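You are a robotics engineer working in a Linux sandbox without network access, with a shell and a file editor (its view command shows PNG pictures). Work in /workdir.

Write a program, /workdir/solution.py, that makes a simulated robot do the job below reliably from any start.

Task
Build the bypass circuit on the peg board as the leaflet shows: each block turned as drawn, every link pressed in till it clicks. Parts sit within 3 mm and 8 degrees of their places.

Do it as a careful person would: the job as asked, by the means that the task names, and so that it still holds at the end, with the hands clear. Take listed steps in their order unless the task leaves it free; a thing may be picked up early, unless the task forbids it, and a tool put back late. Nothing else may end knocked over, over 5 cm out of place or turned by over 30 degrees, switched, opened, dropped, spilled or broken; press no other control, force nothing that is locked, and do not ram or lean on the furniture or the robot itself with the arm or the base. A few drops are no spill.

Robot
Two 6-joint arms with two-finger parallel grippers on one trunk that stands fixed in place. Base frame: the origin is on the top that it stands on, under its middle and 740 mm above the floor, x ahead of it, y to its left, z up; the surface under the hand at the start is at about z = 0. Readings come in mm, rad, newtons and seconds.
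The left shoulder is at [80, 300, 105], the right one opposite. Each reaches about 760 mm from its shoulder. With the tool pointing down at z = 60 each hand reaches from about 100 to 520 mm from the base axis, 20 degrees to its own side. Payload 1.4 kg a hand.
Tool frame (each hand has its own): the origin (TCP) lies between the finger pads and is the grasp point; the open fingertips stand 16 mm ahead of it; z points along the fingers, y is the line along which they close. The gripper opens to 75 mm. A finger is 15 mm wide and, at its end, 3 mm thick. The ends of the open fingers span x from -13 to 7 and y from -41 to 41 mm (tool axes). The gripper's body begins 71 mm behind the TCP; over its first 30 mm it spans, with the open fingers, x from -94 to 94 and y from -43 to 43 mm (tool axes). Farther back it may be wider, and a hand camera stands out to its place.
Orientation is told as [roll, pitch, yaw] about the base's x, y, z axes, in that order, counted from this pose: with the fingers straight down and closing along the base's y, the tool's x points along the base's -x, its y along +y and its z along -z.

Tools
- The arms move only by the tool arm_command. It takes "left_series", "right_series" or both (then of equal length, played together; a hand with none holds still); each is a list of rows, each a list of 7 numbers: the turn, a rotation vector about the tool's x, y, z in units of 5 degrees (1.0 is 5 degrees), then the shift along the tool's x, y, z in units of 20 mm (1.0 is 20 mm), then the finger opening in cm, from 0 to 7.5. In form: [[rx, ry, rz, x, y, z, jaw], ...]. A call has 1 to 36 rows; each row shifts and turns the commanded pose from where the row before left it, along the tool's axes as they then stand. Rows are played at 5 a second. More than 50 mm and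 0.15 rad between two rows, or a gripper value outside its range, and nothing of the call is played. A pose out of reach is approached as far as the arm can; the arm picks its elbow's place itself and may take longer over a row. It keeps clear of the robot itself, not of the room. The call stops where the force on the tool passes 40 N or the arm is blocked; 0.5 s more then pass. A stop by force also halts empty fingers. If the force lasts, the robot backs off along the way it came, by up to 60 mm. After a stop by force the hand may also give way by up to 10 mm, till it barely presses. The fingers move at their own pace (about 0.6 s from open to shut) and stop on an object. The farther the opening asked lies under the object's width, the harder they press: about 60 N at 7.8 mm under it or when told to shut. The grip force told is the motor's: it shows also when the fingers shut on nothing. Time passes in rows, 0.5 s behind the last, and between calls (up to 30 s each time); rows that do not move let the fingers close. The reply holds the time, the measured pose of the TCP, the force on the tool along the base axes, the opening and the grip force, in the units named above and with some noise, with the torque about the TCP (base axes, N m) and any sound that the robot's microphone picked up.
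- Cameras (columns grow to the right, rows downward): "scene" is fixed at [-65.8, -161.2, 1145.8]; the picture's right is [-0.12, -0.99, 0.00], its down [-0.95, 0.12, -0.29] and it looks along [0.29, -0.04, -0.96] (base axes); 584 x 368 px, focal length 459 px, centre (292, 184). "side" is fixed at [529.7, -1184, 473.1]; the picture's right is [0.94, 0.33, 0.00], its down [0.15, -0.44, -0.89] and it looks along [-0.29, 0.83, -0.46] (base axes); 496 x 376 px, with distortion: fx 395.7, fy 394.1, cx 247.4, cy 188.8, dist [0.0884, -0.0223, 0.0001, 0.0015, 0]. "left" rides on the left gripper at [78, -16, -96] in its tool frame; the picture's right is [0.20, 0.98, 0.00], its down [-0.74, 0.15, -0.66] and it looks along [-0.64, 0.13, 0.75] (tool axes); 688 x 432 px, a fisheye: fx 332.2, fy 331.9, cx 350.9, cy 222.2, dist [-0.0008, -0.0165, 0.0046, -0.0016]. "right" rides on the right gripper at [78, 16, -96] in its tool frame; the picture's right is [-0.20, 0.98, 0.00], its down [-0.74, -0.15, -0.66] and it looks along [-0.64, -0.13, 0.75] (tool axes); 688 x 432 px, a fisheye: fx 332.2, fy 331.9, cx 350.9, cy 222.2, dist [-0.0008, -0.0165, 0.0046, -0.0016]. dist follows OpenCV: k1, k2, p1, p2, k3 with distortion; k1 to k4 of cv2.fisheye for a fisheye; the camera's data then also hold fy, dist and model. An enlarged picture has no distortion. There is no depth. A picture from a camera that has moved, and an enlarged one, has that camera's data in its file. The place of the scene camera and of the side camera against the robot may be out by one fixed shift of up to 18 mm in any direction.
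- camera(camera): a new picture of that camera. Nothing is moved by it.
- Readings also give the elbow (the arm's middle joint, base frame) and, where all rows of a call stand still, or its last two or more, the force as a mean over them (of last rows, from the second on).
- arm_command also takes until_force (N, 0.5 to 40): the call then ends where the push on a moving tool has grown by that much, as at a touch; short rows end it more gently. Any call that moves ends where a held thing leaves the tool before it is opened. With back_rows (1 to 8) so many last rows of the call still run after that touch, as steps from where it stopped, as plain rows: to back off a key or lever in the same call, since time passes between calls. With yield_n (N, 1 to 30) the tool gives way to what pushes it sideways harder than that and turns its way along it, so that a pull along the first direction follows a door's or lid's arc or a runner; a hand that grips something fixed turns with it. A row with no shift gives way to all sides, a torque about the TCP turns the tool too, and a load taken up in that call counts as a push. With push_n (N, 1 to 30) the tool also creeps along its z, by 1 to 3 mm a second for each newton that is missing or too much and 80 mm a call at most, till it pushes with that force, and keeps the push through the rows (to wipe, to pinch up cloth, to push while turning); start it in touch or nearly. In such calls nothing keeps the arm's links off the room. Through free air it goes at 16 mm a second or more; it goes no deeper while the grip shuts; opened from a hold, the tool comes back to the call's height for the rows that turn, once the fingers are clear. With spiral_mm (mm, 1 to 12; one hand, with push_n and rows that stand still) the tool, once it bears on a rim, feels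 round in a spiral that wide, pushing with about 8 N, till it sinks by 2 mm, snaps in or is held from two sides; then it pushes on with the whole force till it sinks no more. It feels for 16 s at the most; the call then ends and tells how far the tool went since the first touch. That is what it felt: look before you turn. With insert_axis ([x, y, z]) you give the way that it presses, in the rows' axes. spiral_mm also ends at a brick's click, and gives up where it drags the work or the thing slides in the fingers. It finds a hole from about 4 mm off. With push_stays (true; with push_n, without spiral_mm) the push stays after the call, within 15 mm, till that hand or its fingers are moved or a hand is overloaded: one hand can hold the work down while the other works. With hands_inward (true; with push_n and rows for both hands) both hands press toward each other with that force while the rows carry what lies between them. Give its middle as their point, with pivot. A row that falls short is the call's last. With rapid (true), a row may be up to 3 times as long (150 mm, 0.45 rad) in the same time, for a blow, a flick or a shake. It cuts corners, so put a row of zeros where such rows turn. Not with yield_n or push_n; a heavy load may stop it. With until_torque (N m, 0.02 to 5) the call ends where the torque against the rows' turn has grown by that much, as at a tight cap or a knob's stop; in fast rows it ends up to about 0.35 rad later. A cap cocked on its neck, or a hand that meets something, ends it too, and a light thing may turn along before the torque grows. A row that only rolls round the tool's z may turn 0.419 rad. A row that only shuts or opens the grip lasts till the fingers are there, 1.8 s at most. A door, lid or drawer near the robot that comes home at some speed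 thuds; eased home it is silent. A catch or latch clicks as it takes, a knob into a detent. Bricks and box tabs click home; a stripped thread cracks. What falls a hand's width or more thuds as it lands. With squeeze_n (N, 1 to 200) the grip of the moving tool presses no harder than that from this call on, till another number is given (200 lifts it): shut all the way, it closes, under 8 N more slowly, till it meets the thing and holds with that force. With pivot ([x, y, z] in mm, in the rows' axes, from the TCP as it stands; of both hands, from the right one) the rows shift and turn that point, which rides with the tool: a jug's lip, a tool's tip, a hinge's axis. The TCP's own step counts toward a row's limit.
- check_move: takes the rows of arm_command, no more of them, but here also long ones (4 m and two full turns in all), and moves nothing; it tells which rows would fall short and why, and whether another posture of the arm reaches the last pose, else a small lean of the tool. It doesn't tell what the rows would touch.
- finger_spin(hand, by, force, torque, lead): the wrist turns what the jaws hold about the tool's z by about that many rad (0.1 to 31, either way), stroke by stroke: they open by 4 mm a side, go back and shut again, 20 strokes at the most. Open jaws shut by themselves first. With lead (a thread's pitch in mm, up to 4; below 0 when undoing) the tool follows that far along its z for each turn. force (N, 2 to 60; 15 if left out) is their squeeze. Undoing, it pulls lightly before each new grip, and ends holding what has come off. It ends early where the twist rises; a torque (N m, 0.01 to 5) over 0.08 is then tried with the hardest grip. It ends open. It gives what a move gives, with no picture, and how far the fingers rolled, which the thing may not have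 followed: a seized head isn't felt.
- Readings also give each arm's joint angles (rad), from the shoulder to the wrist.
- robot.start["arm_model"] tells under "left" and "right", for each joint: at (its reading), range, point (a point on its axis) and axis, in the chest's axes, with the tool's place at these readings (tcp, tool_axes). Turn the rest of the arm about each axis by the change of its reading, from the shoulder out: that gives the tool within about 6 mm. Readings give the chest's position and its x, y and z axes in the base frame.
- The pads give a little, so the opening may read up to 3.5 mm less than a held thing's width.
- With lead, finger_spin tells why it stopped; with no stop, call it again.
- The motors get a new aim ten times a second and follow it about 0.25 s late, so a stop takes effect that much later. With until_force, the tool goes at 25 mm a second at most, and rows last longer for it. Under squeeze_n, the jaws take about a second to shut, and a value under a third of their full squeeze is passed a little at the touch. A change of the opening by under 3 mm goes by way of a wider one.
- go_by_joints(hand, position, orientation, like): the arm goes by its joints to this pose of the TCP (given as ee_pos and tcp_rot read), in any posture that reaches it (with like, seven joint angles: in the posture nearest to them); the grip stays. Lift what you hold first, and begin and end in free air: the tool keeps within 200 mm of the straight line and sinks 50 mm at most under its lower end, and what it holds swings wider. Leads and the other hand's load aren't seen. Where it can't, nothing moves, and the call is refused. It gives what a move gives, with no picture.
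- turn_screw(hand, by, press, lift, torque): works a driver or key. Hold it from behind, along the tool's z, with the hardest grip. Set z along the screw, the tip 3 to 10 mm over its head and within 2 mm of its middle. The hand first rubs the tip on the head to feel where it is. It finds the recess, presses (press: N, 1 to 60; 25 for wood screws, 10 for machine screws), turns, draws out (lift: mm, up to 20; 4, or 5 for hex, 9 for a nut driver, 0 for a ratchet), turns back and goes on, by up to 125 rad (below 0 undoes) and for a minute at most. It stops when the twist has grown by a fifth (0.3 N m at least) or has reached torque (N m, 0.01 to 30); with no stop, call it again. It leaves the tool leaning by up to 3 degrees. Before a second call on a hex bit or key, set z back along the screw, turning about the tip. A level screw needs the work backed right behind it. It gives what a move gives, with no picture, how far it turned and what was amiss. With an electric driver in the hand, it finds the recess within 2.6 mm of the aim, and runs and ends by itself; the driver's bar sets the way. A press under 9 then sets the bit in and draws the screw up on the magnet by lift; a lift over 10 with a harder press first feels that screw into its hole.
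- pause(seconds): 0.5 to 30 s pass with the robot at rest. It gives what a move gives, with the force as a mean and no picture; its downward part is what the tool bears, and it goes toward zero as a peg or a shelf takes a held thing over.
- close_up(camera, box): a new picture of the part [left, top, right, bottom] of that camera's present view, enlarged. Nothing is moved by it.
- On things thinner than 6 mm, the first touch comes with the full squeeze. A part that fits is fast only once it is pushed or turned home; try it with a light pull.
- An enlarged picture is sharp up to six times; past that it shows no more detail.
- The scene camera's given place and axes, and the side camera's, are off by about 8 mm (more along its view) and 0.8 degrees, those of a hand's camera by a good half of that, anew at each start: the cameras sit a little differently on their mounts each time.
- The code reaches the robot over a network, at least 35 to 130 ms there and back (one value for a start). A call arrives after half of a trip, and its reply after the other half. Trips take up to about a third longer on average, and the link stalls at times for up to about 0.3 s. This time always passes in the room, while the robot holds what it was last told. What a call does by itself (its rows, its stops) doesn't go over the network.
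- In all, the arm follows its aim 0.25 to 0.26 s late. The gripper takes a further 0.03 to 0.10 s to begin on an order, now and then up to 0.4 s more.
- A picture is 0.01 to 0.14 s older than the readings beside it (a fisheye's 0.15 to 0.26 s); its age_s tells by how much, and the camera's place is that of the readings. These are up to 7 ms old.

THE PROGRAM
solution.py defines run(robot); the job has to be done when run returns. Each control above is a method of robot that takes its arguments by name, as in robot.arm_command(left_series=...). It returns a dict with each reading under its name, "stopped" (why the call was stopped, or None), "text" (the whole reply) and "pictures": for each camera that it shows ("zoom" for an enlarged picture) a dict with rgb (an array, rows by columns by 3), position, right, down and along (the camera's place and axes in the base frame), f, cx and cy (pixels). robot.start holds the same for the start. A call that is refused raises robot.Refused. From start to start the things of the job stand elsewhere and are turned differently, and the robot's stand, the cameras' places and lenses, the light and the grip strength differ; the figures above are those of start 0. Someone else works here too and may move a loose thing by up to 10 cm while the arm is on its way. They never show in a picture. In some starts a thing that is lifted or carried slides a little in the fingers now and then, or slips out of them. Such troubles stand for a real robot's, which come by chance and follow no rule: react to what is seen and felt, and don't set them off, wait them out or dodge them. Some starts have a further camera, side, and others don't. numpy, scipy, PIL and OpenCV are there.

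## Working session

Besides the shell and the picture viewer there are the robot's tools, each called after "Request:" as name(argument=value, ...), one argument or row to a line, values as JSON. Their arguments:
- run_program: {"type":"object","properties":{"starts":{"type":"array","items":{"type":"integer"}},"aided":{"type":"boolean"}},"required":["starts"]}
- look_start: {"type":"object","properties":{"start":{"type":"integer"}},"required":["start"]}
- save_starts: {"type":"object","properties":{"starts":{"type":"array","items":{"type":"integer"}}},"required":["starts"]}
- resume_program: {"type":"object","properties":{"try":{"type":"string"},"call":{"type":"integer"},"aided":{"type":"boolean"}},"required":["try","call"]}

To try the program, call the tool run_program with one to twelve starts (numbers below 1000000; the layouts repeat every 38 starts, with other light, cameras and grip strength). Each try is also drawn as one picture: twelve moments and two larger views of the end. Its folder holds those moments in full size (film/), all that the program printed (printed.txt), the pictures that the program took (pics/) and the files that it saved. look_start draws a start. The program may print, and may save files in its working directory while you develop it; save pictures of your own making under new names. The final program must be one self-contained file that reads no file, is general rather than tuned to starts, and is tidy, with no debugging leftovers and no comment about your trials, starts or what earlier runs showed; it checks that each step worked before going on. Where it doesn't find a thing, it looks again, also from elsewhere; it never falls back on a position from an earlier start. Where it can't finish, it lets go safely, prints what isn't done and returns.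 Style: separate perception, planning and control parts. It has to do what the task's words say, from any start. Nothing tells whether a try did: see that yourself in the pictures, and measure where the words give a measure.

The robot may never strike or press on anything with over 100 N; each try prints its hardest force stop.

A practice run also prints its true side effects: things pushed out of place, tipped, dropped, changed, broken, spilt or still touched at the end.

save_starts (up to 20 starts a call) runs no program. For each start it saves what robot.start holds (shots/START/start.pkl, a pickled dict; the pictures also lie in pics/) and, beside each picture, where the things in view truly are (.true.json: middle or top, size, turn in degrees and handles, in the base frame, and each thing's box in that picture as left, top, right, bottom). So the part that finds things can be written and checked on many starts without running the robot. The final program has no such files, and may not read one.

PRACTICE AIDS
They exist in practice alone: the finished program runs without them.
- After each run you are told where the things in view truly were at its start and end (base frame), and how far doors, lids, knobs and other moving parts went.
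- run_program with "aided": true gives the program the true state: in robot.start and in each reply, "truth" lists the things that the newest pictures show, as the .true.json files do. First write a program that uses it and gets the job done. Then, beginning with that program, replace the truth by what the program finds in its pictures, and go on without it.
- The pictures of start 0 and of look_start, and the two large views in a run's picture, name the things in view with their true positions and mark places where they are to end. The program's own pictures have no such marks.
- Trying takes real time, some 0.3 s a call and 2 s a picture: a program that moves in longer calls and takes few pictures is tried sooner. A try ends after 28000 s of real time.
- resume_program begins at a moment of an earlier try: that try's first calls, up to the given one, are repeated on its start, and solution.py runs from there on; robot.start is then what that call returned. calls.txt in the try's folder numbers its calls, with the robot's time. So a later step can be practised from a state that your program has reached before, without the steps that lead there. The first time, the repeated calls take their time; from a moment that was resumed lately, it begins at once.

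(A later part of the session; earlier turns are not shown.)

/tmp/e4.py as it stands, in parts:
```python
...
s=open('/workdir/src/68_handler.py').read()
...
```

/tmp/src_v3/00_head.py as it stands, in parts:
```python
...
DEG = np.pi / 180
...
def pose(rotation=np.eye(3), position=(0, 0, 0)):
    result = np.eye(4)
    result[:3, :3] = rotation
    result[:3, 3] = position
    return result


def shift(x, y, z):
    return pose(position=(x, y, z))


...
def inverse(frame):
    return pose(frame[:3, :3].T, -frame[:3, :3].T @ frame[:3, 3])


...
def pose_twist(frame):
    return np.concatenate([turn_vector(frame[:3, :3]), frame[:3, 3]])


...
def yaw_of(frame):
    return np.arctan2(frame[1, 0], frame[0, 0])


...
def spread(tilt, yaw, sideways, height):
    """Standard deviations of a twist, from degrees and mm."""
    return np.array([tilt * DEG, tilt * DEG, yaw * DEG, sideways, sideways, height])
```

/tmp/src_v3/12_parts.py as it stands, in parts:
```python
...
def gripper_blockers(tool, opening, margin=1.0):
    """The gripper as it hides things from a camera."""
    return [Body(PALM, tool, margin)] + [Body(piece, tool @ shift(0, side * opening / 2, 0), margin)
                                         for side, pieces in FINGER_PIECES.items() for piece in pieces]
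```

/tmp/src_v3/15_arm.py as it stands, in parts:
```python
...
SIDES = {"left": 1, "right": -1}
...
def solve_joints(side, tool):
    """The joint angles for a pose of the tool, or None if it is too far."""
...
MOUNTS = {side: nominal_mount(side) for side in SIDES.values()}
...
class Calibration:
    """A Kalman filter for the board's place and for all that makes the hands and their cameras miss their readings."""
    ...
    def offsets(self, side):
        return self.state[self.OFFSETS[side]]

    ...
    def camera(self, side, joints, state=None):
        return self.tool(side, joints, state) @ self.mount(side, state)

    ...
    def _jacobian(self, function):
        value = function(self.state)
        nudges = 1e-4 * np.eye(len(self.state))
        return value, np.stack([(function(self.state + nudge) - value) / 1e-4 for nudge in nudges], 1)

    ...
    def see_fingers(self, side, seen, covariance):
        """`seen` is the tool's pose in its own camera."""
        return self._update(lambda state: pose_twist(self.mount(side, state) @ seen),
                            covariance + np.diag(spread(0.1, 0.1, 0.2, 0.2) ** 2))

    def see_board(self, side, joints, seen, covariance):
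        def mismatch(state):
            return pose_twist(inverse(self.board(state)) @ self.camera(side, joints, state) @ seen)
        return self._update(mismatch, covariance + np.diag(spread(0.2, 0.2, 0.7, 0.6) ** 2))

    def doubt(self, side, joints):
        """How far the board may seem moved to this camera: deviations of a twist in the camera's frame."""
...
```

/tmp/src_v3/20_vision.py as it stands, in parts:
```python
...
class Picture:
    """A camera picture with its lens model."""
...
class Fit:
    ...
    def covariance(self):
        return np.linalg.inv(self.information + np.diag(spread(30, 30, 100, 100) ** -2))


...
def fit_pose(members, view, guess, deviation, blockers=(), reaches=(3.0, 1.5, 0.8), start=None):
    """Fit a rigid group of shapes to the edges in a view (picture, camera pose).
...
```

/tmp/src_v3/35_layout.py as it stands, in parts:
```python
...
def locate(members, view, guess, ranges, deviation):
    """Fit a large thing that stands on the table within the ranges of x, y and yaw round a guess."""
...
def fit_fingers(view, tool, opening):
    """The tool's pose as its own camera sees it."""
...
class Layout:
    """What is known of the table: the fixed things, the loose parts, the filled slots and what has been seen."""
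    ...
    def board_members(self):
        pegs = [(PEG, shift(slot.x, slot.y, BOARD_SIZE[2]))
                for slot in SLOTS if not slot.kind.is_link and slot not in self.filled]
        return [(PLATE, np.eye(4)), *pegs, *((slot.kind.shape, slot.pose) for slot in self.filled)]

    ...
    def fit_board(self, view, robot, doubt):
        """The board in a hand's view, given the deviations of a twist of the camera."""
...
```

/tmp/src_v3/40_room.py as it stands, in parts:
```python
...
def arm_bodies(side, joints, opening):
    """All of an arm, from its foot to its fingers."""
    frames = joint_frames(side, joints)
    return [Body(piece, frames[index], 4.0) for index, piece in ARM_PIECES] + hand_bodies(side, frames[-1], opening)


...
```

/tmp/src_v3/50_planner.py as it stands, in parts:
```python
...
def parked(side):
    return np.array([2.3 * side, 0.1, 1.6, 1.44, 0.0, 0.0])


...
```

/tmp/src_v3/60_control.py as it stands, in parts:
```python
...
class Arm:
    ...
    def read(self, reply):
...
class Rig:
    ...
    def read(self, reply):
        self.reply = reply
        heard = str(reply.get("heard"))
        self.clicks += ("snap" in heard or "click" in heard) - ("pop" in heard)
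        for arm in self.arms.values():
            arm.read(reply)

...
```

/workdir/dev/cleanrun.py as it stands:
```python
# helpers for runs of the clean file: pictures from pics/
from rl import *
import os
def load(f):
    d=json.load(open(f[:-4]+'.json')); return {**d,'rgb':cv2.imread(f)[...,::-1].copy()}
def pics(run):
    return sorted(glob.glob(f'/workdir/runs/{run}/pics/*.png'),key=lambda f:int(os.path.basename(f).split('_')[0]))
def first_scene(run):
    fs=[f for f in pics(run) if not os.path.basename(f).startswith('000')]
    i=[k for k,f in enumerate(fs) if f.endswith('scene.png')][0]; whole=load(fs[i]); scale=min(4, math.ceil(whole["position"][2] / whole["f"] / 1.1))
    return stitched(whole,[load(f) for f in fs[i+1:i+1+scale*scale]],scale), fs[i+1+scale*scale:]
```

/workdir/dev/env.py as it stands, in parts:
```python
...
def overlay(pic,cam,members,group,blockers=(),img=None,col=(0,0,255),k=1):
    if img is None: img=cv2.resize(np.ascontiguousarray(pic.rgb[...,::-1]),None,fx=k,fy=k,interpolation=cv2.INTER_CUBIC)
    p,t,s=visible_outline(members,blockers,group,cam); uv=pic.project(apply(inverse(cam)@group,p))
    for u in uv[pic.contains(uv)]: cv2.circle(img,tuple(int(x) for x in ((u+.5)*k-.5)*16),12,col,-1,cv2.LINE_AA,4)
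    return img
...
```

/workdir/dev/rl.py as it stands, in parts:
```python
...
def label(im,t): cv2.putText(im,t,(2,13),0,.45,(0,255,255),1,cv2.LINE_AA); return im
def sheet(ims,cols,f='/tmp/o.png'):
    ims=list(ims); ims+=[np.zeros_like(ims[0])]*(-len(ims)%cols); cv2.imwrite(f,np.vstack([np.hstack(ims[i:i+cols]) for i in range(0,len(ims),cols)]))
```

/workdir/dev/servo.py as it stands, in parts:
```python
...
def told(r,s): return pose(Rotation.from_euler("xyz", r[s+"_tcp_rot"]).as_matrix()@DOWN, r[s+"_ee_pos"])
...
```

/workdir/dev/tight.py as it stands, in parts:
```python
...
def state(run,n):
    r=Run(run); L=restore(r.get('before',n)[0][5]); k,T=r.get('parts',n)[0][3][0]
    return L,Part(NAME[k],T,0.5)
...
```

View /tmp/o2.png

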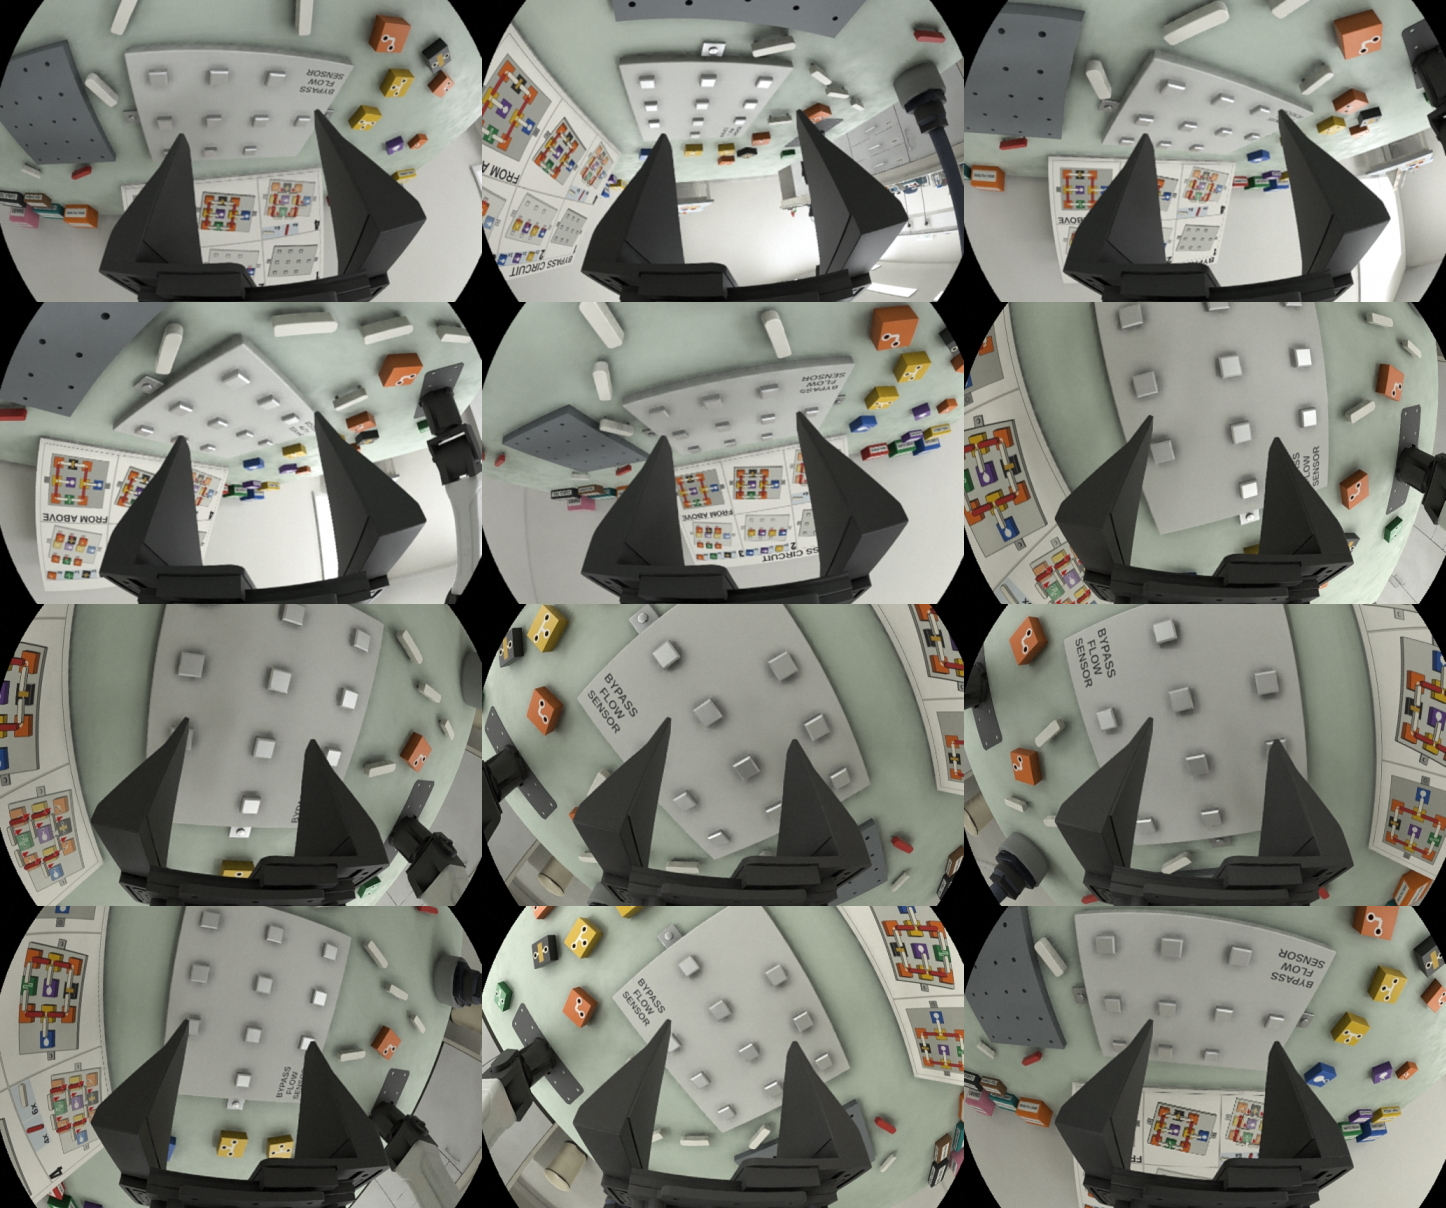

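```bash
cd /workdir; sed -n '1,/^class Calibration/p' src/15_arm.py | grep -n "def \|^class\|^[A-Z_]* =" ; grep -n "class Arm" -A62 solution.py; grep -n "^def viewpoints" -A32 solution.py
```

```text
5:SIDES = {"left": 1, "right": -1}
6:DOWN = np.diag([-1.0, 1.0, -1.0])
9:TCP_FROM_WRIST = np.array([-44.0, 0.0, -166.3])
10:HAND_MIDDLE = np.array([-39.0, 0.0, -86.0])
11:BACKLASH = np.array([0.11, 0.06, 0.02, 0.04, 0.10, 0.08]) * DEG
14:def arm_base(side):
18:def joint_limits(side):
24:def joint_frames(side, joints):
36:def forward(side, joints):
40:def to_cylinder(joints):
46:def from_cylinder(heading, ahead, up, pitch, swing, roll):
57:def solve_joints(side, tool):
69:def nominal_mount(side):
76:MOUNTS = {side: nominal_mount(side) for side in SIDES.values()}
79:def sag_levers(side, joints):
87:class Calibration:
1942:class Arm:
1943-    """One arm: where it truly is, what it holds, and the calls that move it."""
1944-
1945-    def __init__(self, rig, name):
1946-        self.rig, self.name, self.side = rig, name, SIDES[name]
1947-        self.jaw = self.opening = 75.0
1948-        self.push = 0.0           # the upward force on the tool
1949-        self.part = self.grasp = None
1950-        self.deliveries = 0       # how often it has set out with the held part
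1951-        self.play = np.zeros(6)
1952-        self.motor_joints = None
1953-
1954-    def read(self, reply):
1955-        told = pose(Rotation.from_euler("xyz", reply[self.name + "_tcp_rot"]).as_matrix() @ DOWN,
1956-                    reply[self.name + "_ee_pos"])
1957-        joints = solve_joints(self.side, told)
1958-        if joints is None:
1959-            angles = np.array(reply[self.name + "_joint angles"])[[0, 1, 3, 4, 5, 6]] - [0, 0, 0, 0, np.pi / 2, 0]
1960-            joints = angles * [-self.side, 1, 1, 1, self.side, self.side]
1961-        if self.motor_joints is not None:
1962-            self.play = np.clip(self.play - (joints - self.motor_joints), -BACKLASH, BACKLASH)
1963-        self.motor_joints = joints
1964-        self.opening, self.push = reply[self.name + "_grip_width"], reply[self.name + "_ft_force"][2]
1965-
1966-    @property
1967-    def link_joints(self):
1968-        return self.motor_joints + self.play
1969-
1970-    @property
1971-    def tool(self):
1972-        return self.rig.calibration.tool(self.side, self.link_joints)
1973-
1974-    @property
1975-    def joints(self):
1976-        """The joint angles of a faultless arm with its tool where this one's is."""
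1977-        joints = solve_joints(self.side, self.tool)
1978-        return self.link_joints + self.rig.calibration.offsets(self.side) if joints is None else joints
1979-
1980-    @property
1981-    def camera(self):
1982-        return self.rig.calibration.camera(self.side, self.link_joints)
1983-
1984-    @property
1985-    def posture(self):
1986-        load = self.part and Body(self.part.kind.bounds, inverse(self.grasp.pose))
1987-        return Posture(self.side, self.rig.calibration.offsets(self.side), np.clip(self.jaw, self.opening, 75), load)
1988-
1989-    @property
1990-    def load(self):
1991-        """The held part as a list of bodies."""
1992-        return [Body(self.part.kind.bounds, self.tool @ inverse(self.grasp.pose), 1.5)] if self.part else []
1993-
1994-    @property
1995-    def bodies(self):
1996-        return arm_bodies(self.side, self.joints, self.opening) + self.load
1997-
1998-    def load_error(self, target):
1999-        """How far the held part is above where a pose of the tool would put it, and how far aside its worse end is."""
2000-        ends = apply(inverse(self.grasp.pose), [(side * self.part.kind.size[0] / 2, 0, 0) for side in (-1, 1)])
2001-        errors = apply(self.tool, ends) - apply(target, ends)
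2002-        return errors[:, 2].mean(), np.abs(errors[:, :2]).max()
2003-
2004-    def holds(self, width):
1547:def viewpoints(posture, room, target, distances, clearance):
1548-    """Postures (cost, joint angles) in which the hand's camera has the target in front of the fingers."""
1549-    found = []
1550-    for distance, tilt, heading in itertools.product(distances, (0, -18, 18, 34), np.arange(16) * np.pi / 8):
1551-        axes = rot_z(heading) @ rot_y(-tilt * DEG) @ DOWN
1552-        sight = axes @ unit(np.array([-0.45, 0.1 * posture.side, 0.89]))
1553-        eye = target - distance * sight
1554-        joints = posture.joints_for(pose(axes, eye - axes @ MOUNTS[posture.side][:3, 3]), 0.12)
1555-        if (joints is not None and trunk_leeway(posture.side, forward(posture.side, joints)) > 15
1556-                and posture.clearance(room, joints, clearance) >= clearance
1557-                and not hidden((target - 40 * sight)[None], eye, room.bodies)[0]):
1558-            found.append((distance / 60 + abs(tilt) / 25, joints))
1559-    return found
1560-
1561-
1562-# ======================================================================
1563-# Planning: grasps and handovers
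1564-# ======================================================================
1565-
1566-LEANS = (0, -14, 14, -28, 26, -38, -46)      # degrees; below zero, the camera is the hand's low side
1567-SLIDES = (0, -8, 8, -15, 15, -21, 21)        # from the part's middle toward an end
1568-
1569-
1570-@dataclass(eq=False)
1571-class Grasp:
1572-    pose: np.ndarray          # of the tool, in the part's frame
1573-    axis: int                 # the part's axis along which the fingers close
1574-    width: float
1575-    cost: float = 0.0
1576-    down: np.ndarray = None   # the way to the table, square to the closing axis
1577-    pinch: np.ndarray = None  # the part's middle between the fingers
1578-    entry: np.ndarray = None  # the tool's pose before the fingers close, which may turn the part
1579-    span: float = None        # the width that the part shows to the fingers then
```

```bash
cd /workdir/dev; export OMP_NUM_THREADS=1; cat > replaycal.py <<'EOF'
# replays the calibration views of a clean run
from cleanrun import *
def views_of_run(run,most=14):
    p,rest=first_scene(run); out=[]
    first=[f for f in pics(run) if not os.path.basename(f).startswith('000')][:2]
    for f in first+rest[:most]:
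        name=os.path.basename(f)[:-4].split('_')[1]
        if name not in SIDES: break
        q=Picture(load(f)); side=SIDES[name]; j=solve_joints(side,q.told@inverse(MOUNTS[side])); q.n=os.path.basename(f)[:-4]
        out.append((side,j,q))
    return p,out
def tw(T): return (pose_twist(T)*[57.3,57.3,57.3,1,1,1]).round(1)
if __name__=='__main__':
    run=sys.argv[1]; p,V=views_of_run(run); C=Calibration(); L=Layout(C)
    f=locate(L.board_members(),(p,p.told),shift(320,0,0),(120,440,6),spread(.8,2,10,10)); C.state[:3]=*f.pose[:2,3],yaw_of(f.pose)
    ims=[]
    for k,(side,j,q) in enumerate(V):
        cam,tool=C.camera(side,j),C.tool(side,j)
        ff=fit_fingers((q,cam),tool,75.)
        ok=ff.support>.7 and C.see_fingers(side,inverse(cam)@ff.pose,ff.covariance)
        if k<2: print(q.n,'fingers %.2f'%ff.support,ok,tw(inverse(tool)@ff.pose)); continue
        cam,tool=C.camera(side,j),C.tool(side,j); sc=gripper_blockers(tool,75.)+arm_bodies(side,j,75.)[:2]+arm_bodies(-side,parked(-side),75)
        d=C.doubt(side,j); fit=L.fit_board((q,cam),sc,d); B=L.board
        ok2=fit.support>=.55 and fit.count>=60 and C.see_board(side,j,inverse(cam)@fit.pose,fit.covariance)
        print(q.n,'fing %.2f'%ff.support,ok,'board %.2f %.2f'%(fit.support,fit.firmness),fit.count,ok2,tw(inverse(B)@fit.pose),'doubt',(d*[57,57,57,1,1,1]).round(1),'B',C.state[:2].round(),(C.offsets(side)/DEG).round(1))
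        ims.append(label(cv2.resize(overlay(q,cam,L.board_members(),fit.pose,sc,k=1),None,fx=.7,fy=.7,interpolation=cv2.INTER_AREA),'%s %.2f %s'%(q.n,fit.support,ok2)))
    sheet(ims[:12],3)
EOF
python3 replaycal.py 042_start787
```

```text
002_left fingers 0.99 True [ 0.   0.2 -0.1 -0.8  3.1  2.7]
007_right fingers 0.97 True [ 0.2 -0.  -0.2  4.7  2.9 -4.5]
028_right fing 0.97 True board 0.68 0.61 1313 True [ -4.9   0.5   1.9  38.   -1.5 -11.4] doubt [ 2.4  3.4  3.  32.6 18.  27.4] B [373. 150.] [ 0.1 -0.4 -0.9 -2.6  1.  -1.3]
033_right fing 0.90 True board 0.67 0.66 1398 True [-0.1  0.4  0.1 -3.4  1.7 -2.5] doubt [0.9 0.5 1.1 5.2 3.9 2.7] B [375. 154.] [-0.2 -0.  -1.4 -2.9  1.4 -1.2]
037_right fing 0.95 True board 0.52 0.32 1281 False [ 0.3  0.1  0.9 -2.6 -0.6  2.4] doubt [0.2 0.2 0.2 2.1 1.7 1.3] B [375. 154.] [-0.2  0.  -1.4 -2.9  1.4 -1.2]
040_right fing 0.98 True board 0.76 0.69 1186 True [-0.2  0.  -0.1  0.1  1.5  1.1] doubt [0.2 0.2 0.2 1.4 1.8 1.6] B [376. 152.] [-0.5 -0.3 -0.8 -3.3  1.5 -1.4]
044_right fing 0.99 True board 0.72 0.65 1318 True [ 0.3  0.1  0.3 -1.4  2.1  1.7] doubt [0.2 0.1 0.2 1.1 1.3 0.8] B [379. 149.] [-1.1 -0.5 -0.1 -3.4  1.7 -1.5]
058_left fing 0.98 True board 0.68 0.62 1144 False [  1.4  -6.3  -0.1 -14.7  -1.1  -8.4] doubt [ 2.   2.8  2.2  9.   7.5 10.3] B [379. 149.] [0. 0. 0. 0. 0. 0.]
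062_left fing 1.00 True board 0.72 0.65 984 False [  1.3  -6.7   0.4 -12.8   0.1  -2.2] doubt [ 2.1  2.8  2.1  9.1  7.7 11.6] B [379. 149.] [0. 0. 0. 0. 0. 0.]
067_left fing 1.00 True board 0.74 0.69 1066 False [ -2.7  -6.3   0.1 -17.6 -21.6   4.5] doubt [ 2.   2.8  2.1 10.1  6.8  9.6] B [379. 149.] [0. 0. 0. 0. 0. 0.]
071_left fing 1.00 True board 0.70 0.65 856 False [ -2.6  -6.3   0.2 -17.8 -19.6  -1.7] doubt [2.2 2.7 2.2 9.2 7.3 9.1] B [379. 149.] [0. 0. 0. 0. 0. 0.]
076_left fing 0.98 True board 0.62 0.60 1233 False [ 1.8 -5.7  0.2 -5.   0.1 -3. ] doubt [ 2.1  2.8  2.2  9.   8.1 11.6] B [379. 149.] [0. 0. 0. 0. 0. 0.]
081_left fing 0.99 True board 0.66 0.57 1358 False [ -2.3  -6.7   0.1  -9.5 -23.5   6.4] doubt [2.  2.8 2.2 9.9 6.9 9.9] B [379. 149.] [0. 0. 0. 0. 0. 0.]
085_left fing 1.00 True board 0.73 0.66 1401 False [ -2.   -6.4   1.   -8.6 -18.7  13.4] doubt [2.3 2.2 2.5 7.9 7.7 8.2] B [379. 149.] [0. 0. 0. 0. 0. 0.]
088_left fing 0.95 True board 0.74 0.68 1238 False [ -2.4  -6.2   0.5 -10.7 -23.1   8.7] doubt [2.1 2.2 2.7 9.6 7.9 8.1] B [379. 149.] [0. 0. 0. 0. 0. 0.]
092_left fing 1.00 True board 0.00 0.00 0 False [ 0. -0. -0.  0.  0.  0.] doubt [ 2.1  2.5  2.5 10.5  9.6 10.6] B [379. 149.] [0. 0. 0. 0. 0. 0.]
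```

View /tmp/o.png

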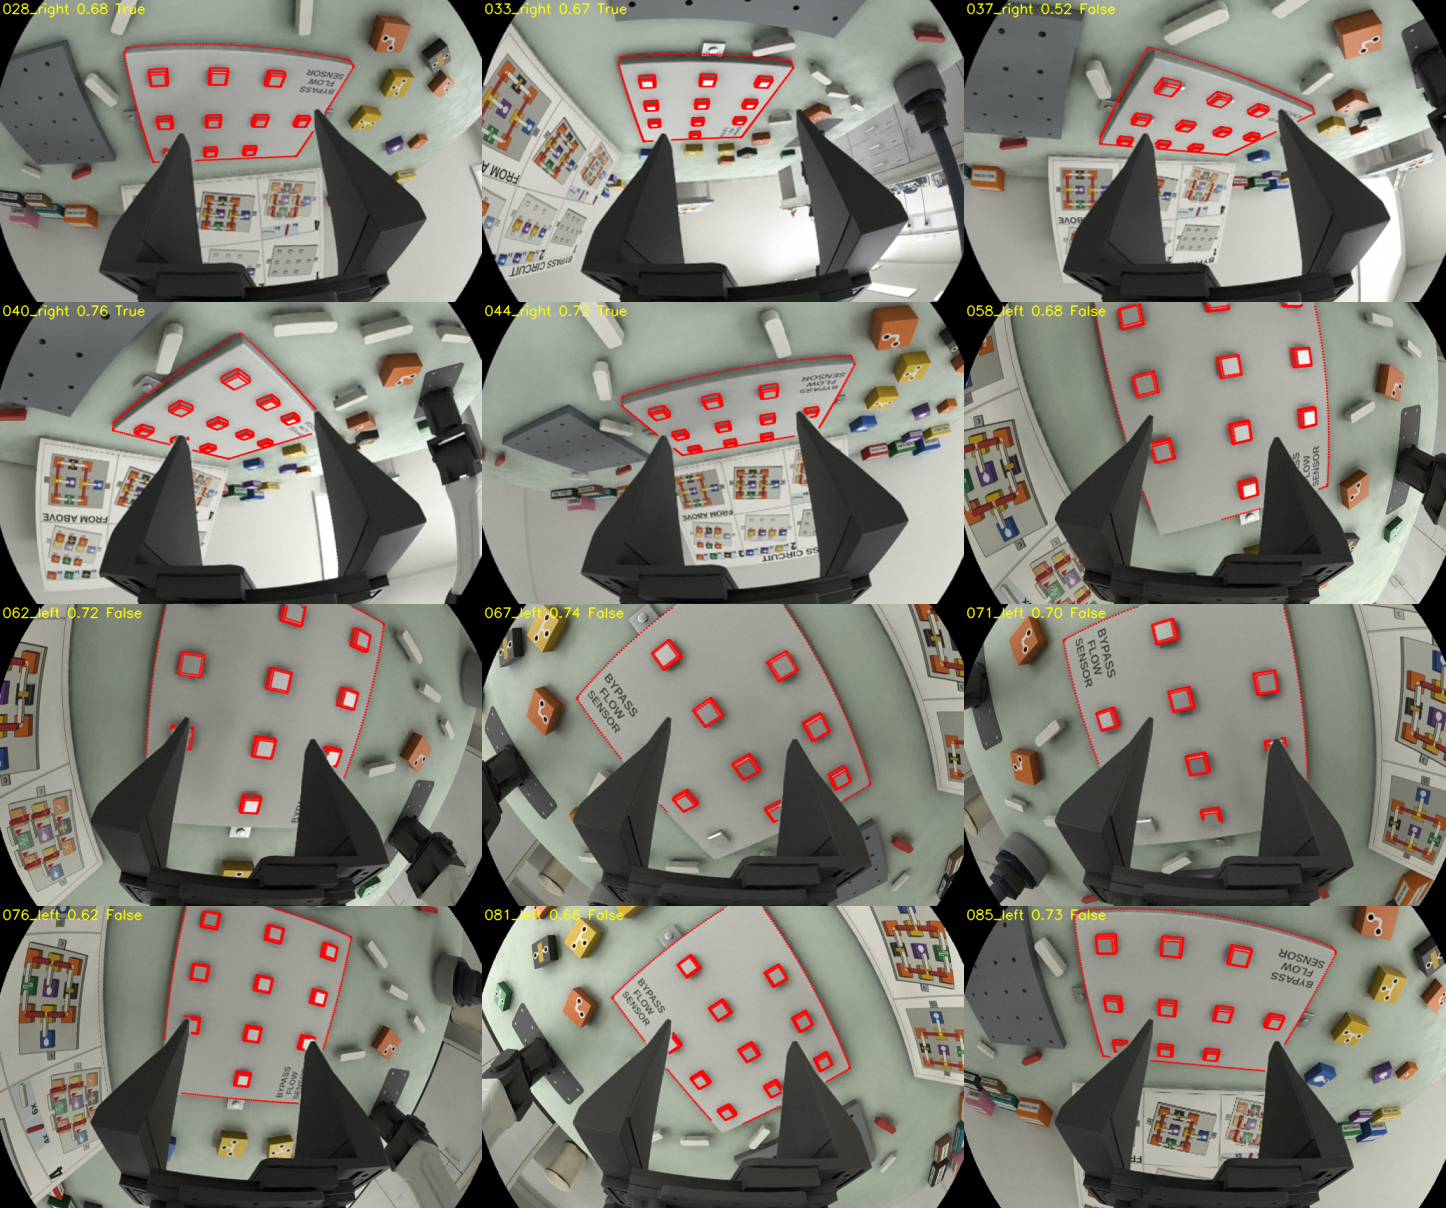

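```bash
cd /workdir/dev; export OMP_NUM_THREADS=1; cat > replaycal2.py <<'EOF'
from replaycal import *
np.set_printoptions(precision=1,suppress=True,linewidth=220)
def obs_of(run,gate=1e9):
    p,V=views_of_run(run,13); C=Calibration(); L=Layout(C); chis=[]
    f=locate(L.board_members(),(p,p.told),shift(320,0,0),(120,440,6),spread(.8,2,10,10)); C.state[:3]=*f.pose[:2,3],yaw_of(f.pose)
    x0,P0=C.state.copy(),C.covariance.copy(); obs=[]
    def upd(mismatch,noise):
        value,J=C._jacobian(mismatch); W=np.linalg.inv(J@C.covariance@J.T+noise); chi=value@W@value; chis.append(chi)
        if chi>gate: return False
        obs.append((mismatch,noise)); K=C.covariance@J.T@W; C.state=C.state-K@value; C.covariance=C.covariance-K@J@C.covariance; return True
    C._update=upd; out=[]; n={1:0,-1:0}
    for k,(side,j,q) in enumerate(V):
        if j is None: continue
        cam,tool=C.camera(side,j),C.tool(side,j)
        if n[side]>=5: continue
        ff=fit_fingers((q,cam),tool,75.)
        ff.support>.7 and C.see_fingers(side,inverse(cam)@ff.pose,ff.covariance)
        if k<2: continue
        cam,tool=C.camera(side,j),C.tool(side,j); sc=gripper_blockers(tool,75.)+arm_bodies(side,j,75.)[:2]+arm_bodies(-side,parked(-side),75)
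        fit=L.fit_board((q,cam),sc,C.doubt(side,j))
        if fit.support>=.55 and fit.count>=60: C.see_board(side,j,inverse(cam)@fit.pose,fit.covariance); out.append('%s%.0f(%.2f)'%('LR'[side<0],chis[-1],fit.support)); n[side]+=1
        else: out.append('%s-(%.2f)'%('LR'[side<0],fit.support))
    return C,x0,P0,obs,out
def batch(C,x0,P0,obs):
    I0=np.linalg.inv(P0)
    for it in range(4):
        H=I0.copy(); g=I0@(C.state-x0); r=[]
        for m,N in obs:
            v,J=C._jacobian(m); W=np.linalg.inv(N); H+=J.T@W@J; g+=J.T@W@v; r.append(v@W@v)
        C.state=C.state-np.linalg.solve(H,g)
    return np.array(r),(C.state-x0)@I0@(C.state-x0)
def show(C): s=C.state; return 'B',s[:2],'stand',s[3:5]/DEG,s[5:6],'sag',s[6:10]/DEG,'L',s[10:16]/DEG,'R',s[22:28]/DEG
if __name__=='__main__':
  for run in sys.argv[1:]:
    C,x0,P0,obs,out=obs_of(run); print(run[-3:],*out); print('   ',*show(C),flush=True)
    if run.endswith('787'): r,pr=batch(C,x0,P0,obs); print('    batch',*show(C),r,pr)
EOF
nproc; for r in 787 775 776 778 779 780 781 782 783 784 785 786; do echo 042_start$r; done | xargs -P 4 -n 1 python3 replaycal2.py 2>&1 | tail -40
```

```text
1
776 L2(0.76) L2(0.82) L6(0.79) L1(0.72) R1(0.63) R2(0.65) R2(0.74) R2(0.64) R-(0.00) R-(0.00)
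    B [ 363.8 -249.8] stand [ 0.1 -0.5] [-0.5] sag [0.1 0.2 0.7 0.7] L [-0.1 -0.4 -0.1 -1.7  0.2  0.1] R [ 0.2  0.2 -0.8 -0.6  0.1  0.7]
787 R6(0.68) R1(0.67) R-(0.52) R2(0.76) R10(0.72) L64(0.68) L31(0.72) L-(0.43) L-(0.50) L9(0.62) L-(0.42) L-(0.37) L16(0.59)
    B [343.4 172.5] stand [-0.5 -0.6] [-1.6] sag [0.1 0.1 0.3 0.8] L [ 5.1  0.1  0.3  6.3 -1.8 -1.2] R [ 3.4 -0.9  0.5 -3.7  1.8 -1.9]
778 L3(0.75) L4(0.79) L1(0.82) L6(0.74) R6(0.74) R6(0.67) R1(0.79) R2(0.70) R1(0.62)
    B [ 360.6 -245.6] stand [-0.2 -1.3] [-1.8] sag [0.1 0.2 0.8 0.7] L [-0.5 -0.4  0.3 -1.3  2.5  0.7] R [-1.2  0.5 -0.  -0.9  3.5 -2.6]
    batch B [345.2 171.5] stand [-0.3 -0.5] [-1.9] sag [0.1 0.  0.4 0.6] L [ 5.2  0.2 -0.   6.2 -1.9 -1.3] R [ 3.1 -0.7 -0.1 -3.3  1.8 -1.6] [0.2 0.1 0.  2.8 0.  1.  0.  0.1 1.  0.1 2.2 0.2 5.7 0.  5.1 0.  0.1 0.1 6.6 0.1 0.1 0.1 1.7] 65.59448168911928
775 R1(0.60) R4(0.63) R3(0.68) R1(0.67) L1(0.60) L8(0.63) L9(0.69) L6(0.66) L10(0.71)
    B [357.6  49. ] stand [ 0.3 -0.8] [1.2] sag [0.1 0.1 0.4 0.7] L [ 0.2 -1.   1.3 -0.9 -1.   1. ] R [-0.   0.4  0.4  0.8 -1.2 -3.2]
779 L3(0.70) L1(0.75) L2(0.79) L8(0.78) R5(0.64) R3(0.72) R5(0.76) R2(0.65) R2(0.72)
    B [364.6 -55.7] stand [ 0.4 -0.7] [0.1] sag [0.1 0.1 0.4 0.8] L [-1.   0.2 -0.6 -2.3  0.6 -1.6] R [-1.1  0.2 -0.1 -0.1 -0.6 -3.6]
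780 L3(0.72) L3(0.67) L-(0.47) L3(0.75) L2(0.72) R3(0.65) R5(0.70) R4(0.67) R5(0.78) R2(0.75)
    B [ 349.6 -149.8] stand [-0.  -1.1] [-2.] sag [0.1 0.  0.5 0.8] L [ 0.8  0.3 -0.1  3.8 -1.1 -1. ] R [ 0.4 -0.3  1.2  0.4  0.4  3.3]
781 R2(0.65) R2(0.67) R3(0.79) R2(0.75) L8(0.65) L3(0.66) L1(0.73) L3(0.67) L4(0.72)
    B [358.8  43.5] stand [ 0.3 -0.4] [1.1] sag [0.1 0.1 0.4 0.6] L [-1.6 -0.4 -0.1 -1.5  0.5 -2.2] R [-2.1  0.1  0.7  2.1  1.2 -0.4]
782 R2(0.71) R4(0.74) R7(0.75) R2(0.82) L20(0.70) L5(0.72) L1(0.76) L5(0.73) L-(0.00) L-(0.00)
    B [360.7  41.6] stand [ 0.1 -0.7] [0.3] sag [0.1 0.1 0.3 0.5] L [-2.5 -0.7  0.4 -2.9  2.3  2.1] R [-2.5  0.7  0.4  3.2  0.5 -3. ]
784 R2(0.82) R2(0.75) R3(0.73) R9(0.75) L1(0.67) L5(0.74) L3(0.71) L3(0.75) L6(0.80)
    B [357.9 250.1] stand [ 0.  -1.2] [-1.3] sag [0.1 0.2 0.8 1. ] L [ 0.3  0.4 -0.3 -0.  -0.2  1. ] R [ 0.9  0.5 -0.2 -0.8 -2.7 -1.2]
786 R4(0.78) R5(0.71) R2(0.69) R6(0.76) L2(0.63) L2(0.70) L1(0.76) L5(0.66) L5(0.72)
    B [349.9 251.2] stand [ 0.1 -0.9] [-0.3] sag [0.1 0.2 0.6 1. ] L [ 0.6  0.5 -0.3  2.1 -1.2 -1.1] R [ 0.5  0.3  0.  -0.   0.4  4.7]
785 L2(0.74) L8(0.69) L11(0.75) L1(0.80) R8(0.70) R12(0.72) R2(0.68) R4(0.76) R7(0.67)
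    B [ 361.  -244.3] stand [ 0.3 -1.2] [-0.8] sag [0.1 0.2 0.8 0.4] L [ 1.6  0.7 -0.   1.9  0.6 -0.2] R [ 2.1  0.5 -0.3 -1.1 -1.9  0.6]
783 L2(0.73) L6(0.74) L4(0.81) L6(0.81) R13(0.60) R7(0.59) R2(0.58) R2(0.71) R-(0.00) R-(0.00)
    B [ 367.1 -239.3] stand [ 0.1 -0.7] [-0.5] sag [0.1 0.2 0.8 0.6] L [ 2.8  0.1  0.4  3.1 -1.4 -2.2] R [ 1.8 -0.1 -0.5 -2.3  0.7  0.2]
```

```bash
cd /workdir/dev; export OMP_NUM_THREADS=1; cat > replaycal3.py <<'EOF'
from replaycal2 import *
run='042_start787'; p,V=views_of_run(run,13); C=Calibration(); L=Layout(C)
f=locate(L.board_members(),(p,p.told),shift(320,0,0),(120,440,6),spread(.8,2,10,10)); C.state[:3]=*f.pose[:2,3],yaw_of(f.pose)
x0,P0=C.state.copy(),C.covariance.copy(); raw=[]
for k,(side,j,q) in enumerate(V):
    cam,tool=C.camera(side,j),C.tool(side,j); ff=fit_fingers((q,cam),tool,75.); s=inverse(cam)@ff.pose
    C.see_fingers(side,s,ff.covariance); raw.append(('f',side,j,s,ff.covariance,q.n))
    if k<2: continue
    cam,tool=C.camera(side,j),C.tool(side,j); sc=gripper_blockers(tool,75.)+arm_bodies(side,j,75.)[:2]+arm_bodies(-side,parked(-side),75)
    fit=L.fit_board((q,cam),sc,C.doubt(side,j)); g=fit
    for _ in range(3): g=fit_pose(L.board_members(),(q,cam),g.pose,spread(2,2,5,5),sc,(5,3,2,1,.8))
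    print(q.n,'%.2f -> %.2f'%(fit.support,g.support),tw(inverse(fit.pose)@g.pose),(j/DEG).round())
    if fit.support>=.55: C.see_board(side,j,inverse(cam)@fit.pose,fit.covariance)
    if g.support>=.55: raw.append(('b',side,j,inverse(cam)@g.pose,g.covariance,q.n))
print(*show(C),'yaw',C.state[2]/DEG)
pickle.dump((x0,P0,raw),open('/tmp/raw787.pkl','wb'))
def observations(C,raw):
    obs=[]; C._update=lambda m,N: obs.append((m,N))
    for what,side,j,s,cov,n in raw: C.see_fingers(side,s,cov) if what=='f' else C.see_board(side,j,s,cov)
    return obs
for pin in (0,1):
    C=Calibration(); x,P=x0.copy(),P0.copy()
    if pin: x[:3]=360,150,0; P[0,0]=P[1,1]=1; P[2,2]=(.1*DEG)**2
    C.state=x.copy(); r,pr=batch(C,x,P,observations(C,raw)); print(*show(C),'yaw %.1f'%(C.state[2]/DEG),'prior %.0f'%pr,[(o[5][:3],round(v,1)) for o,v in zip(raw,r) if o[0]=='b'])
    print('   mounts',C.state[16:22]*[57,57,57,1,1,1],C.state[28:34]*[57,57,57,1,1,1])
EOF
python3 replaycal3.py; python3 - <<'EOF'
import json,glob
print(open('/workdir/runs/042_start787/printed.txt').read()[:300])
EOF
```

```text
028_right 0.68 -> 0.68 [ 0. -0.  0.  0. -0. -0.] [ 66.  36.  54.  75. -12. -42.]
033_right 0.67 -> 0.67 [ 0.  0. -0.  0.  0. -0.] [28. 29. 67. 84. 33. 84.]
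037_right 0.52 -> 0.74 [-0.5 -0.  -0.9  0.6  3.1 -0.4] [ 67.   5. 109.  37. -12. -16.]
040_right 0.76 -> 0.76 [ 0. -0. -0.  0.  0. -0.] [ 55.   3. 112.  35.   5.  11.]
044_right 0.72 -> 0.72 [ 0.   0.   0.  -0.1  0.   0. ] [ 79.  38.  60.  75. -34. -73.]
058_left 0.68 -> 0.68 [-0.  0.  0. -0. -0. -0.] [ -9.  25.  88.  72. -18.  76.]
062_left 0.72 -> 0.72 [-0. -0. -0.  0.  0.  0.] [ -8.  14. 103.  60. -18.  99.]
067_left 0.74 -> 0.74 [ 0. -0.  0. -0.  0. -0.] [-42.  14. 102.  63.  18. -93.]
071_left 0.70 -> 0.70 [ 0. -0. -0.  0.  0. -0.] [-42.  25.  87.  73.  18. -71.]
076_left 0.62 -> 0.62 [-0.  -0.1 -0.  -0.  -0.   0. ] [-10.  14.  86.  76. -18. 101.]
081_left 0.66 -> 0.66 [ 0. -0.  0. -0.  0.  0.] [-40.  11.  90.  77.  18. -96.]
085_left 0.73 -> 0.73 [ 0. -0.  0.  0. -0. -0.] [-36.  -3. 106.  63.  11.  33.]
088_left 0.74 -> 0.74 [ 0. -0. -0.  0.  0. -0.] [-40.   5.  97.  68.  15.  62.]
B [379.5 148.8] stand [-0.1 -0.6] [-0.6] sag [0.1 0.1 0.4 0.8] L [0. 0. 0. 0. 0. 0.] R [-1.1 -0.5 -0.1 -3.4  1.7 -1.5] yaw -0.5072160917627154
B [343.5 172.2] stand [-0.4 -0.4] [-2.9] sag [0.1 0.  0.4 0.6] L [ 5.3 -0.5  0.4  6.4 -1.9 -1.1] R [ 3.3 -1.  -0.1 -3.2  1.7 -1.5] yaw 4.0 prior 69 [('028', np.float64(5.3)), ('033', np.float64(1.0)), ('037', np.float64(3.7)), ('040', np.float64(1.6)), ('044', np.float64(2.3)), ('058', np.float64(7.0)), ('062', np.float64(5.5)), ('067', np.float64(2.0)), ('071', np.float64(4.5)), ('076', np.float64(7.2)), ('081', np.float64(3.5)), ('085', np.float64(4.0)), ('088', np.float64(1.1))]
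   mounts [-0.2 -0.1  0.1 -2.6  0.2 -3. ] [ 0.   0.1  0.3 -2.1  1.   6.9]
B [351.3 159.1] stand [-0.6 -0.6] [-4.] sag [ 0.2  0.1 -0.2 -0.1] L [ 3.6  2.1 -3.3  7.2 -1.8 -2.8] R [ 2.1 -2.6  1.5 -3.4  1.7 -3.1] yaw 0.6 prior 280 [('028', np.float64(7.0)), ('033', np.float64(52.8)), ('037', np.float64(11.4)), ('040', np.float64(21.2)), ('044', np.float64(29.1)), ('058', np.float64(68.7)), ('062', np.float64(54.8)), ('067', np.float64(23.4)), ('071', np.float64(29.1)), ('076', np.float64(15.5)), ('081', np.float64(17.6)), ('085', np.float64(47.3)), ('088', np.float64(25.9))]
   mounts [-0.   0.1  0.1 -3.1  0.4 -3.1] [ 0.2 -0.5  0.3 -0.6  1.3  6.7]
Trouble: the inlet block at (0, 90) on the board didn't go in.
Trouble: the outlet block isn't where it was.
Trouble: the tee block at (0, 30) on the board didn't go in.
Trouble: the tee block at (0, 30) on the board didn't go in.
Trouble: the tee block at (0, 30) on the board didn't go in.
Trouble:
```

```bash
cd /workdir/dev; export OMP_NUM_THREADS=1; cat > rawcal.py <<'EOF'
from replaycal2 import *
for run in sys.argv[1:]:
  try:
    p,V=views_of_run(run,10); C=Calibration(); L=Layout(C)
    i=[10,22]; C.covariance[np.ix_(i,i)]+=(2*DEG)**2
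    f=locate(L.board_members(),(p,p.told),shift(320,0,0),(120,440,6),spread(.8,2,10,10)); C.state[:3]=*f.pose[:2,3],yaw_of(f.pose)
    x0=C.state[:3].copy(); raw=[]; n={1:0,-1:0}; out=[]
    for k,(side,j,q) in enumerate(V):
        if j is None or n[side]>=4: continue
        cam,tool=C.camera(side,j),C.tool(side,j); ff=fit_fingers((q,cam),tool,75.); s=inverse(cam)@ff.pose
        if ff.support>.7 and C.see_fingers(side,s,ff.covariance): raw.append(('f',side,j,s,ff.covariance,q.n))
        if k<2: continue
        cam,tool=C.camera(side,j),C.tool(side,j); sc=gripper_blockers(tool,75.)+arm_bodies(side,j,75.)[:2]+arm_bodies(-side,parked(-side),75)
        fit=L.fit_board((q,cam),sc,C.doubt(side,j)); g=fit_pose(L.board_members(),(q,cam),fit.pose,spread(2,2,5,5),sc,(5,3,2,1,.8))
        out.append('%s%.2f/%.2f'%('LR'[side<0],fit.support,g.support)); g=max(fit,g,key=lambda f:f.support)
        if g.support>=.55 and C.see_board(side,j,inverse(cam)@g.pose,g.covariance): raw.append(('b',side,j,inverse(cam)@g.pose,g.covariance,q.n)); n[side]+=1
        else: out[-1]+='!'
    pickle.dump((x0,raw),open(f'/tmp/rawcal_{run}.pkl','wb')); print(run,*out,flush=True)
  except Exception as e: print(run,'ERR',e)
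EOF
time python3 rawcal.py $(cd ../runs; ls -d 042_* 041_*)
```

```text
041_start380 L0.74/0.74 L0.79/0.79 L0.78/0.77 L0.74/0.74 R0.67/0.67 R0.68/0.68 R0.69/0.69 R0.78/0.78
041_start381 R0.78/0.78 R0.70/0.70 R0.70/0.70 R0.72/0.72 L0.60/0.60 L0.68/0.68 L0.69/0.69 L0.63/0.63
041_start382 L0.75/0.75 L0.68/0.68 L0.77/0.77 L0.77/0.77 R0.72/0.72 R0.70/0.70 R0.77/0.77 R0.71/0.71
041_start384 L0.76/0.76 L0.73/0.73 L0.70/0.70 R0.67/0.67 R0.67/0.67 R0.74/0.74 R0.65/0.65
041_start385 L0.67/0.67 L0.67/0.67 L0.75/0.75 L0.79/0.79 R0.69/0.69 R0.76/0.76 R0.79/0.79 R0.71/0.71
041_start386 L0.76/0.76 L0.74/0.74 L0.77/0.78 L0.81/0.81 R0.71/0.70 R0.70/0.70 R0.71/0.71 R0.79/0.79
041_start387 R0.63/0.64 R0.71/0.71 R0.71/0.71 R0.75/0.75 L0.70/0.70 L0.69/0.69 L0.78/0.78 L0.74/0.74
041_start389 L0.73/0.73 L0.79/0.79 L0.71/0.71 L0.70/0.70 R0.72/0.72 R0.73/0.73 R0.68/0.68 R0.79/0.79
041_start390 R0.64/0.64 R0.70/0.70 R0.79/0.79 R0.78/0.78 L0.60/0.60 L0.71/0.71 L0.77/0.77 L0.70/0.70
041_start391 L0.72/0.72 L0.73/0.73 L0.76/0.76 L0.70/0.70 R0.72/0.72 R0.71/0.71 R0.64/0.64 R0.80/0.80
041_start393 L0.80/0.81 L0.80/0.80 L0.83/0.83 L0.79/0.79 R0.63/0.63 R0.62/0.62 R0.60/0.60 R0.68/0.68
041_start394 L0.76/0.76 L0.72/0.72 L0.82/0.81 L0.77/0.77 R0.67/0.67 R0.65/0.65 R0.75/0.75 R0.64/0.64
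042_start775 R0.60/0.60 R0.63/0.63 R0.68/0.68 R0.67/0.67 L0.60/0.60 L0.63/0.63 L0.69/0.69 L0.66/0.66
042_start776 L0.76/0.76 L0.82/0.82 L0.79/0.79 L0.72/0.72 R0.63/0.63 R0.65/0.65 R0.74/0.74 R0.64/0.64
042_start778 L0.75/0.75 L0.79/0.79 L0.82/0.82 L0.74/0.74 R0.74/0.73 R0.67/0.67 R0.79/0.79 R0.70/0.70
042_start779 L0.70/0.70 L0.75/0.75 L0.79/0.79 L0.78/0.78 R0.64/0.64 R0.72/0.72 R0.76/0.76 R0.65/0.65
042_start780 L0.72/0.72 L0.67/0.67 L0.72/0.77 L0.75/0.75 R0.65/0.65 R0.70/0.70 R0.67/0.67 R0.78/0.78
042_start781 R0.65/0.65 R0.67/0.67 R0.79/0.79 R0.75/0.75 L0.64/0.65 L0.66/0.66 L0.73/0.73 L0.67/0.67
042_start782 R0.71/0.71 R0.74/0.74 R0.75/0.76 R0.82/0.82 L0.70/0.70 L0.72/0.72 L0.76/0.76 L0.73/0.73
042_start783 L0.73/0.73 L0.74/0.74 L0.81/0.81 L0.81/0.81 R0.60/0.60 R0.59/0.59 R0.58/0.58 R0.71/0.71
042_start784 R0.82/0.82 R0.75/0.74 R0.73/0.73 R0.75/0.75 L0.67/0.67 L0.74/0.74 L0.71/0.71 L0.75/0.75
042_start785 L0.74/0.74 L0.69/0.69 L0.75/0.75 L0.80/0.80 R0.70/0.70 R0.72/0.72 R0.68/0.68 R0.76/0.76
042_start786 R0.78/0.78 R0.71/0.71 R0.69/0.69 R0.76/0.76 L0.63/0.63 L0.70/0.70 L0.76/0.76 L0.66/0.65
042_start787 R0.68/0.68 R0.67/0.67 R0.56/0.74 R0.76/0.76 L0.68/0.68 L0.72/0.72 L0.44/0.74 L0.70/0.70
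real	1m44.479s
user	1m49.570s
sys	0m3.678s
```

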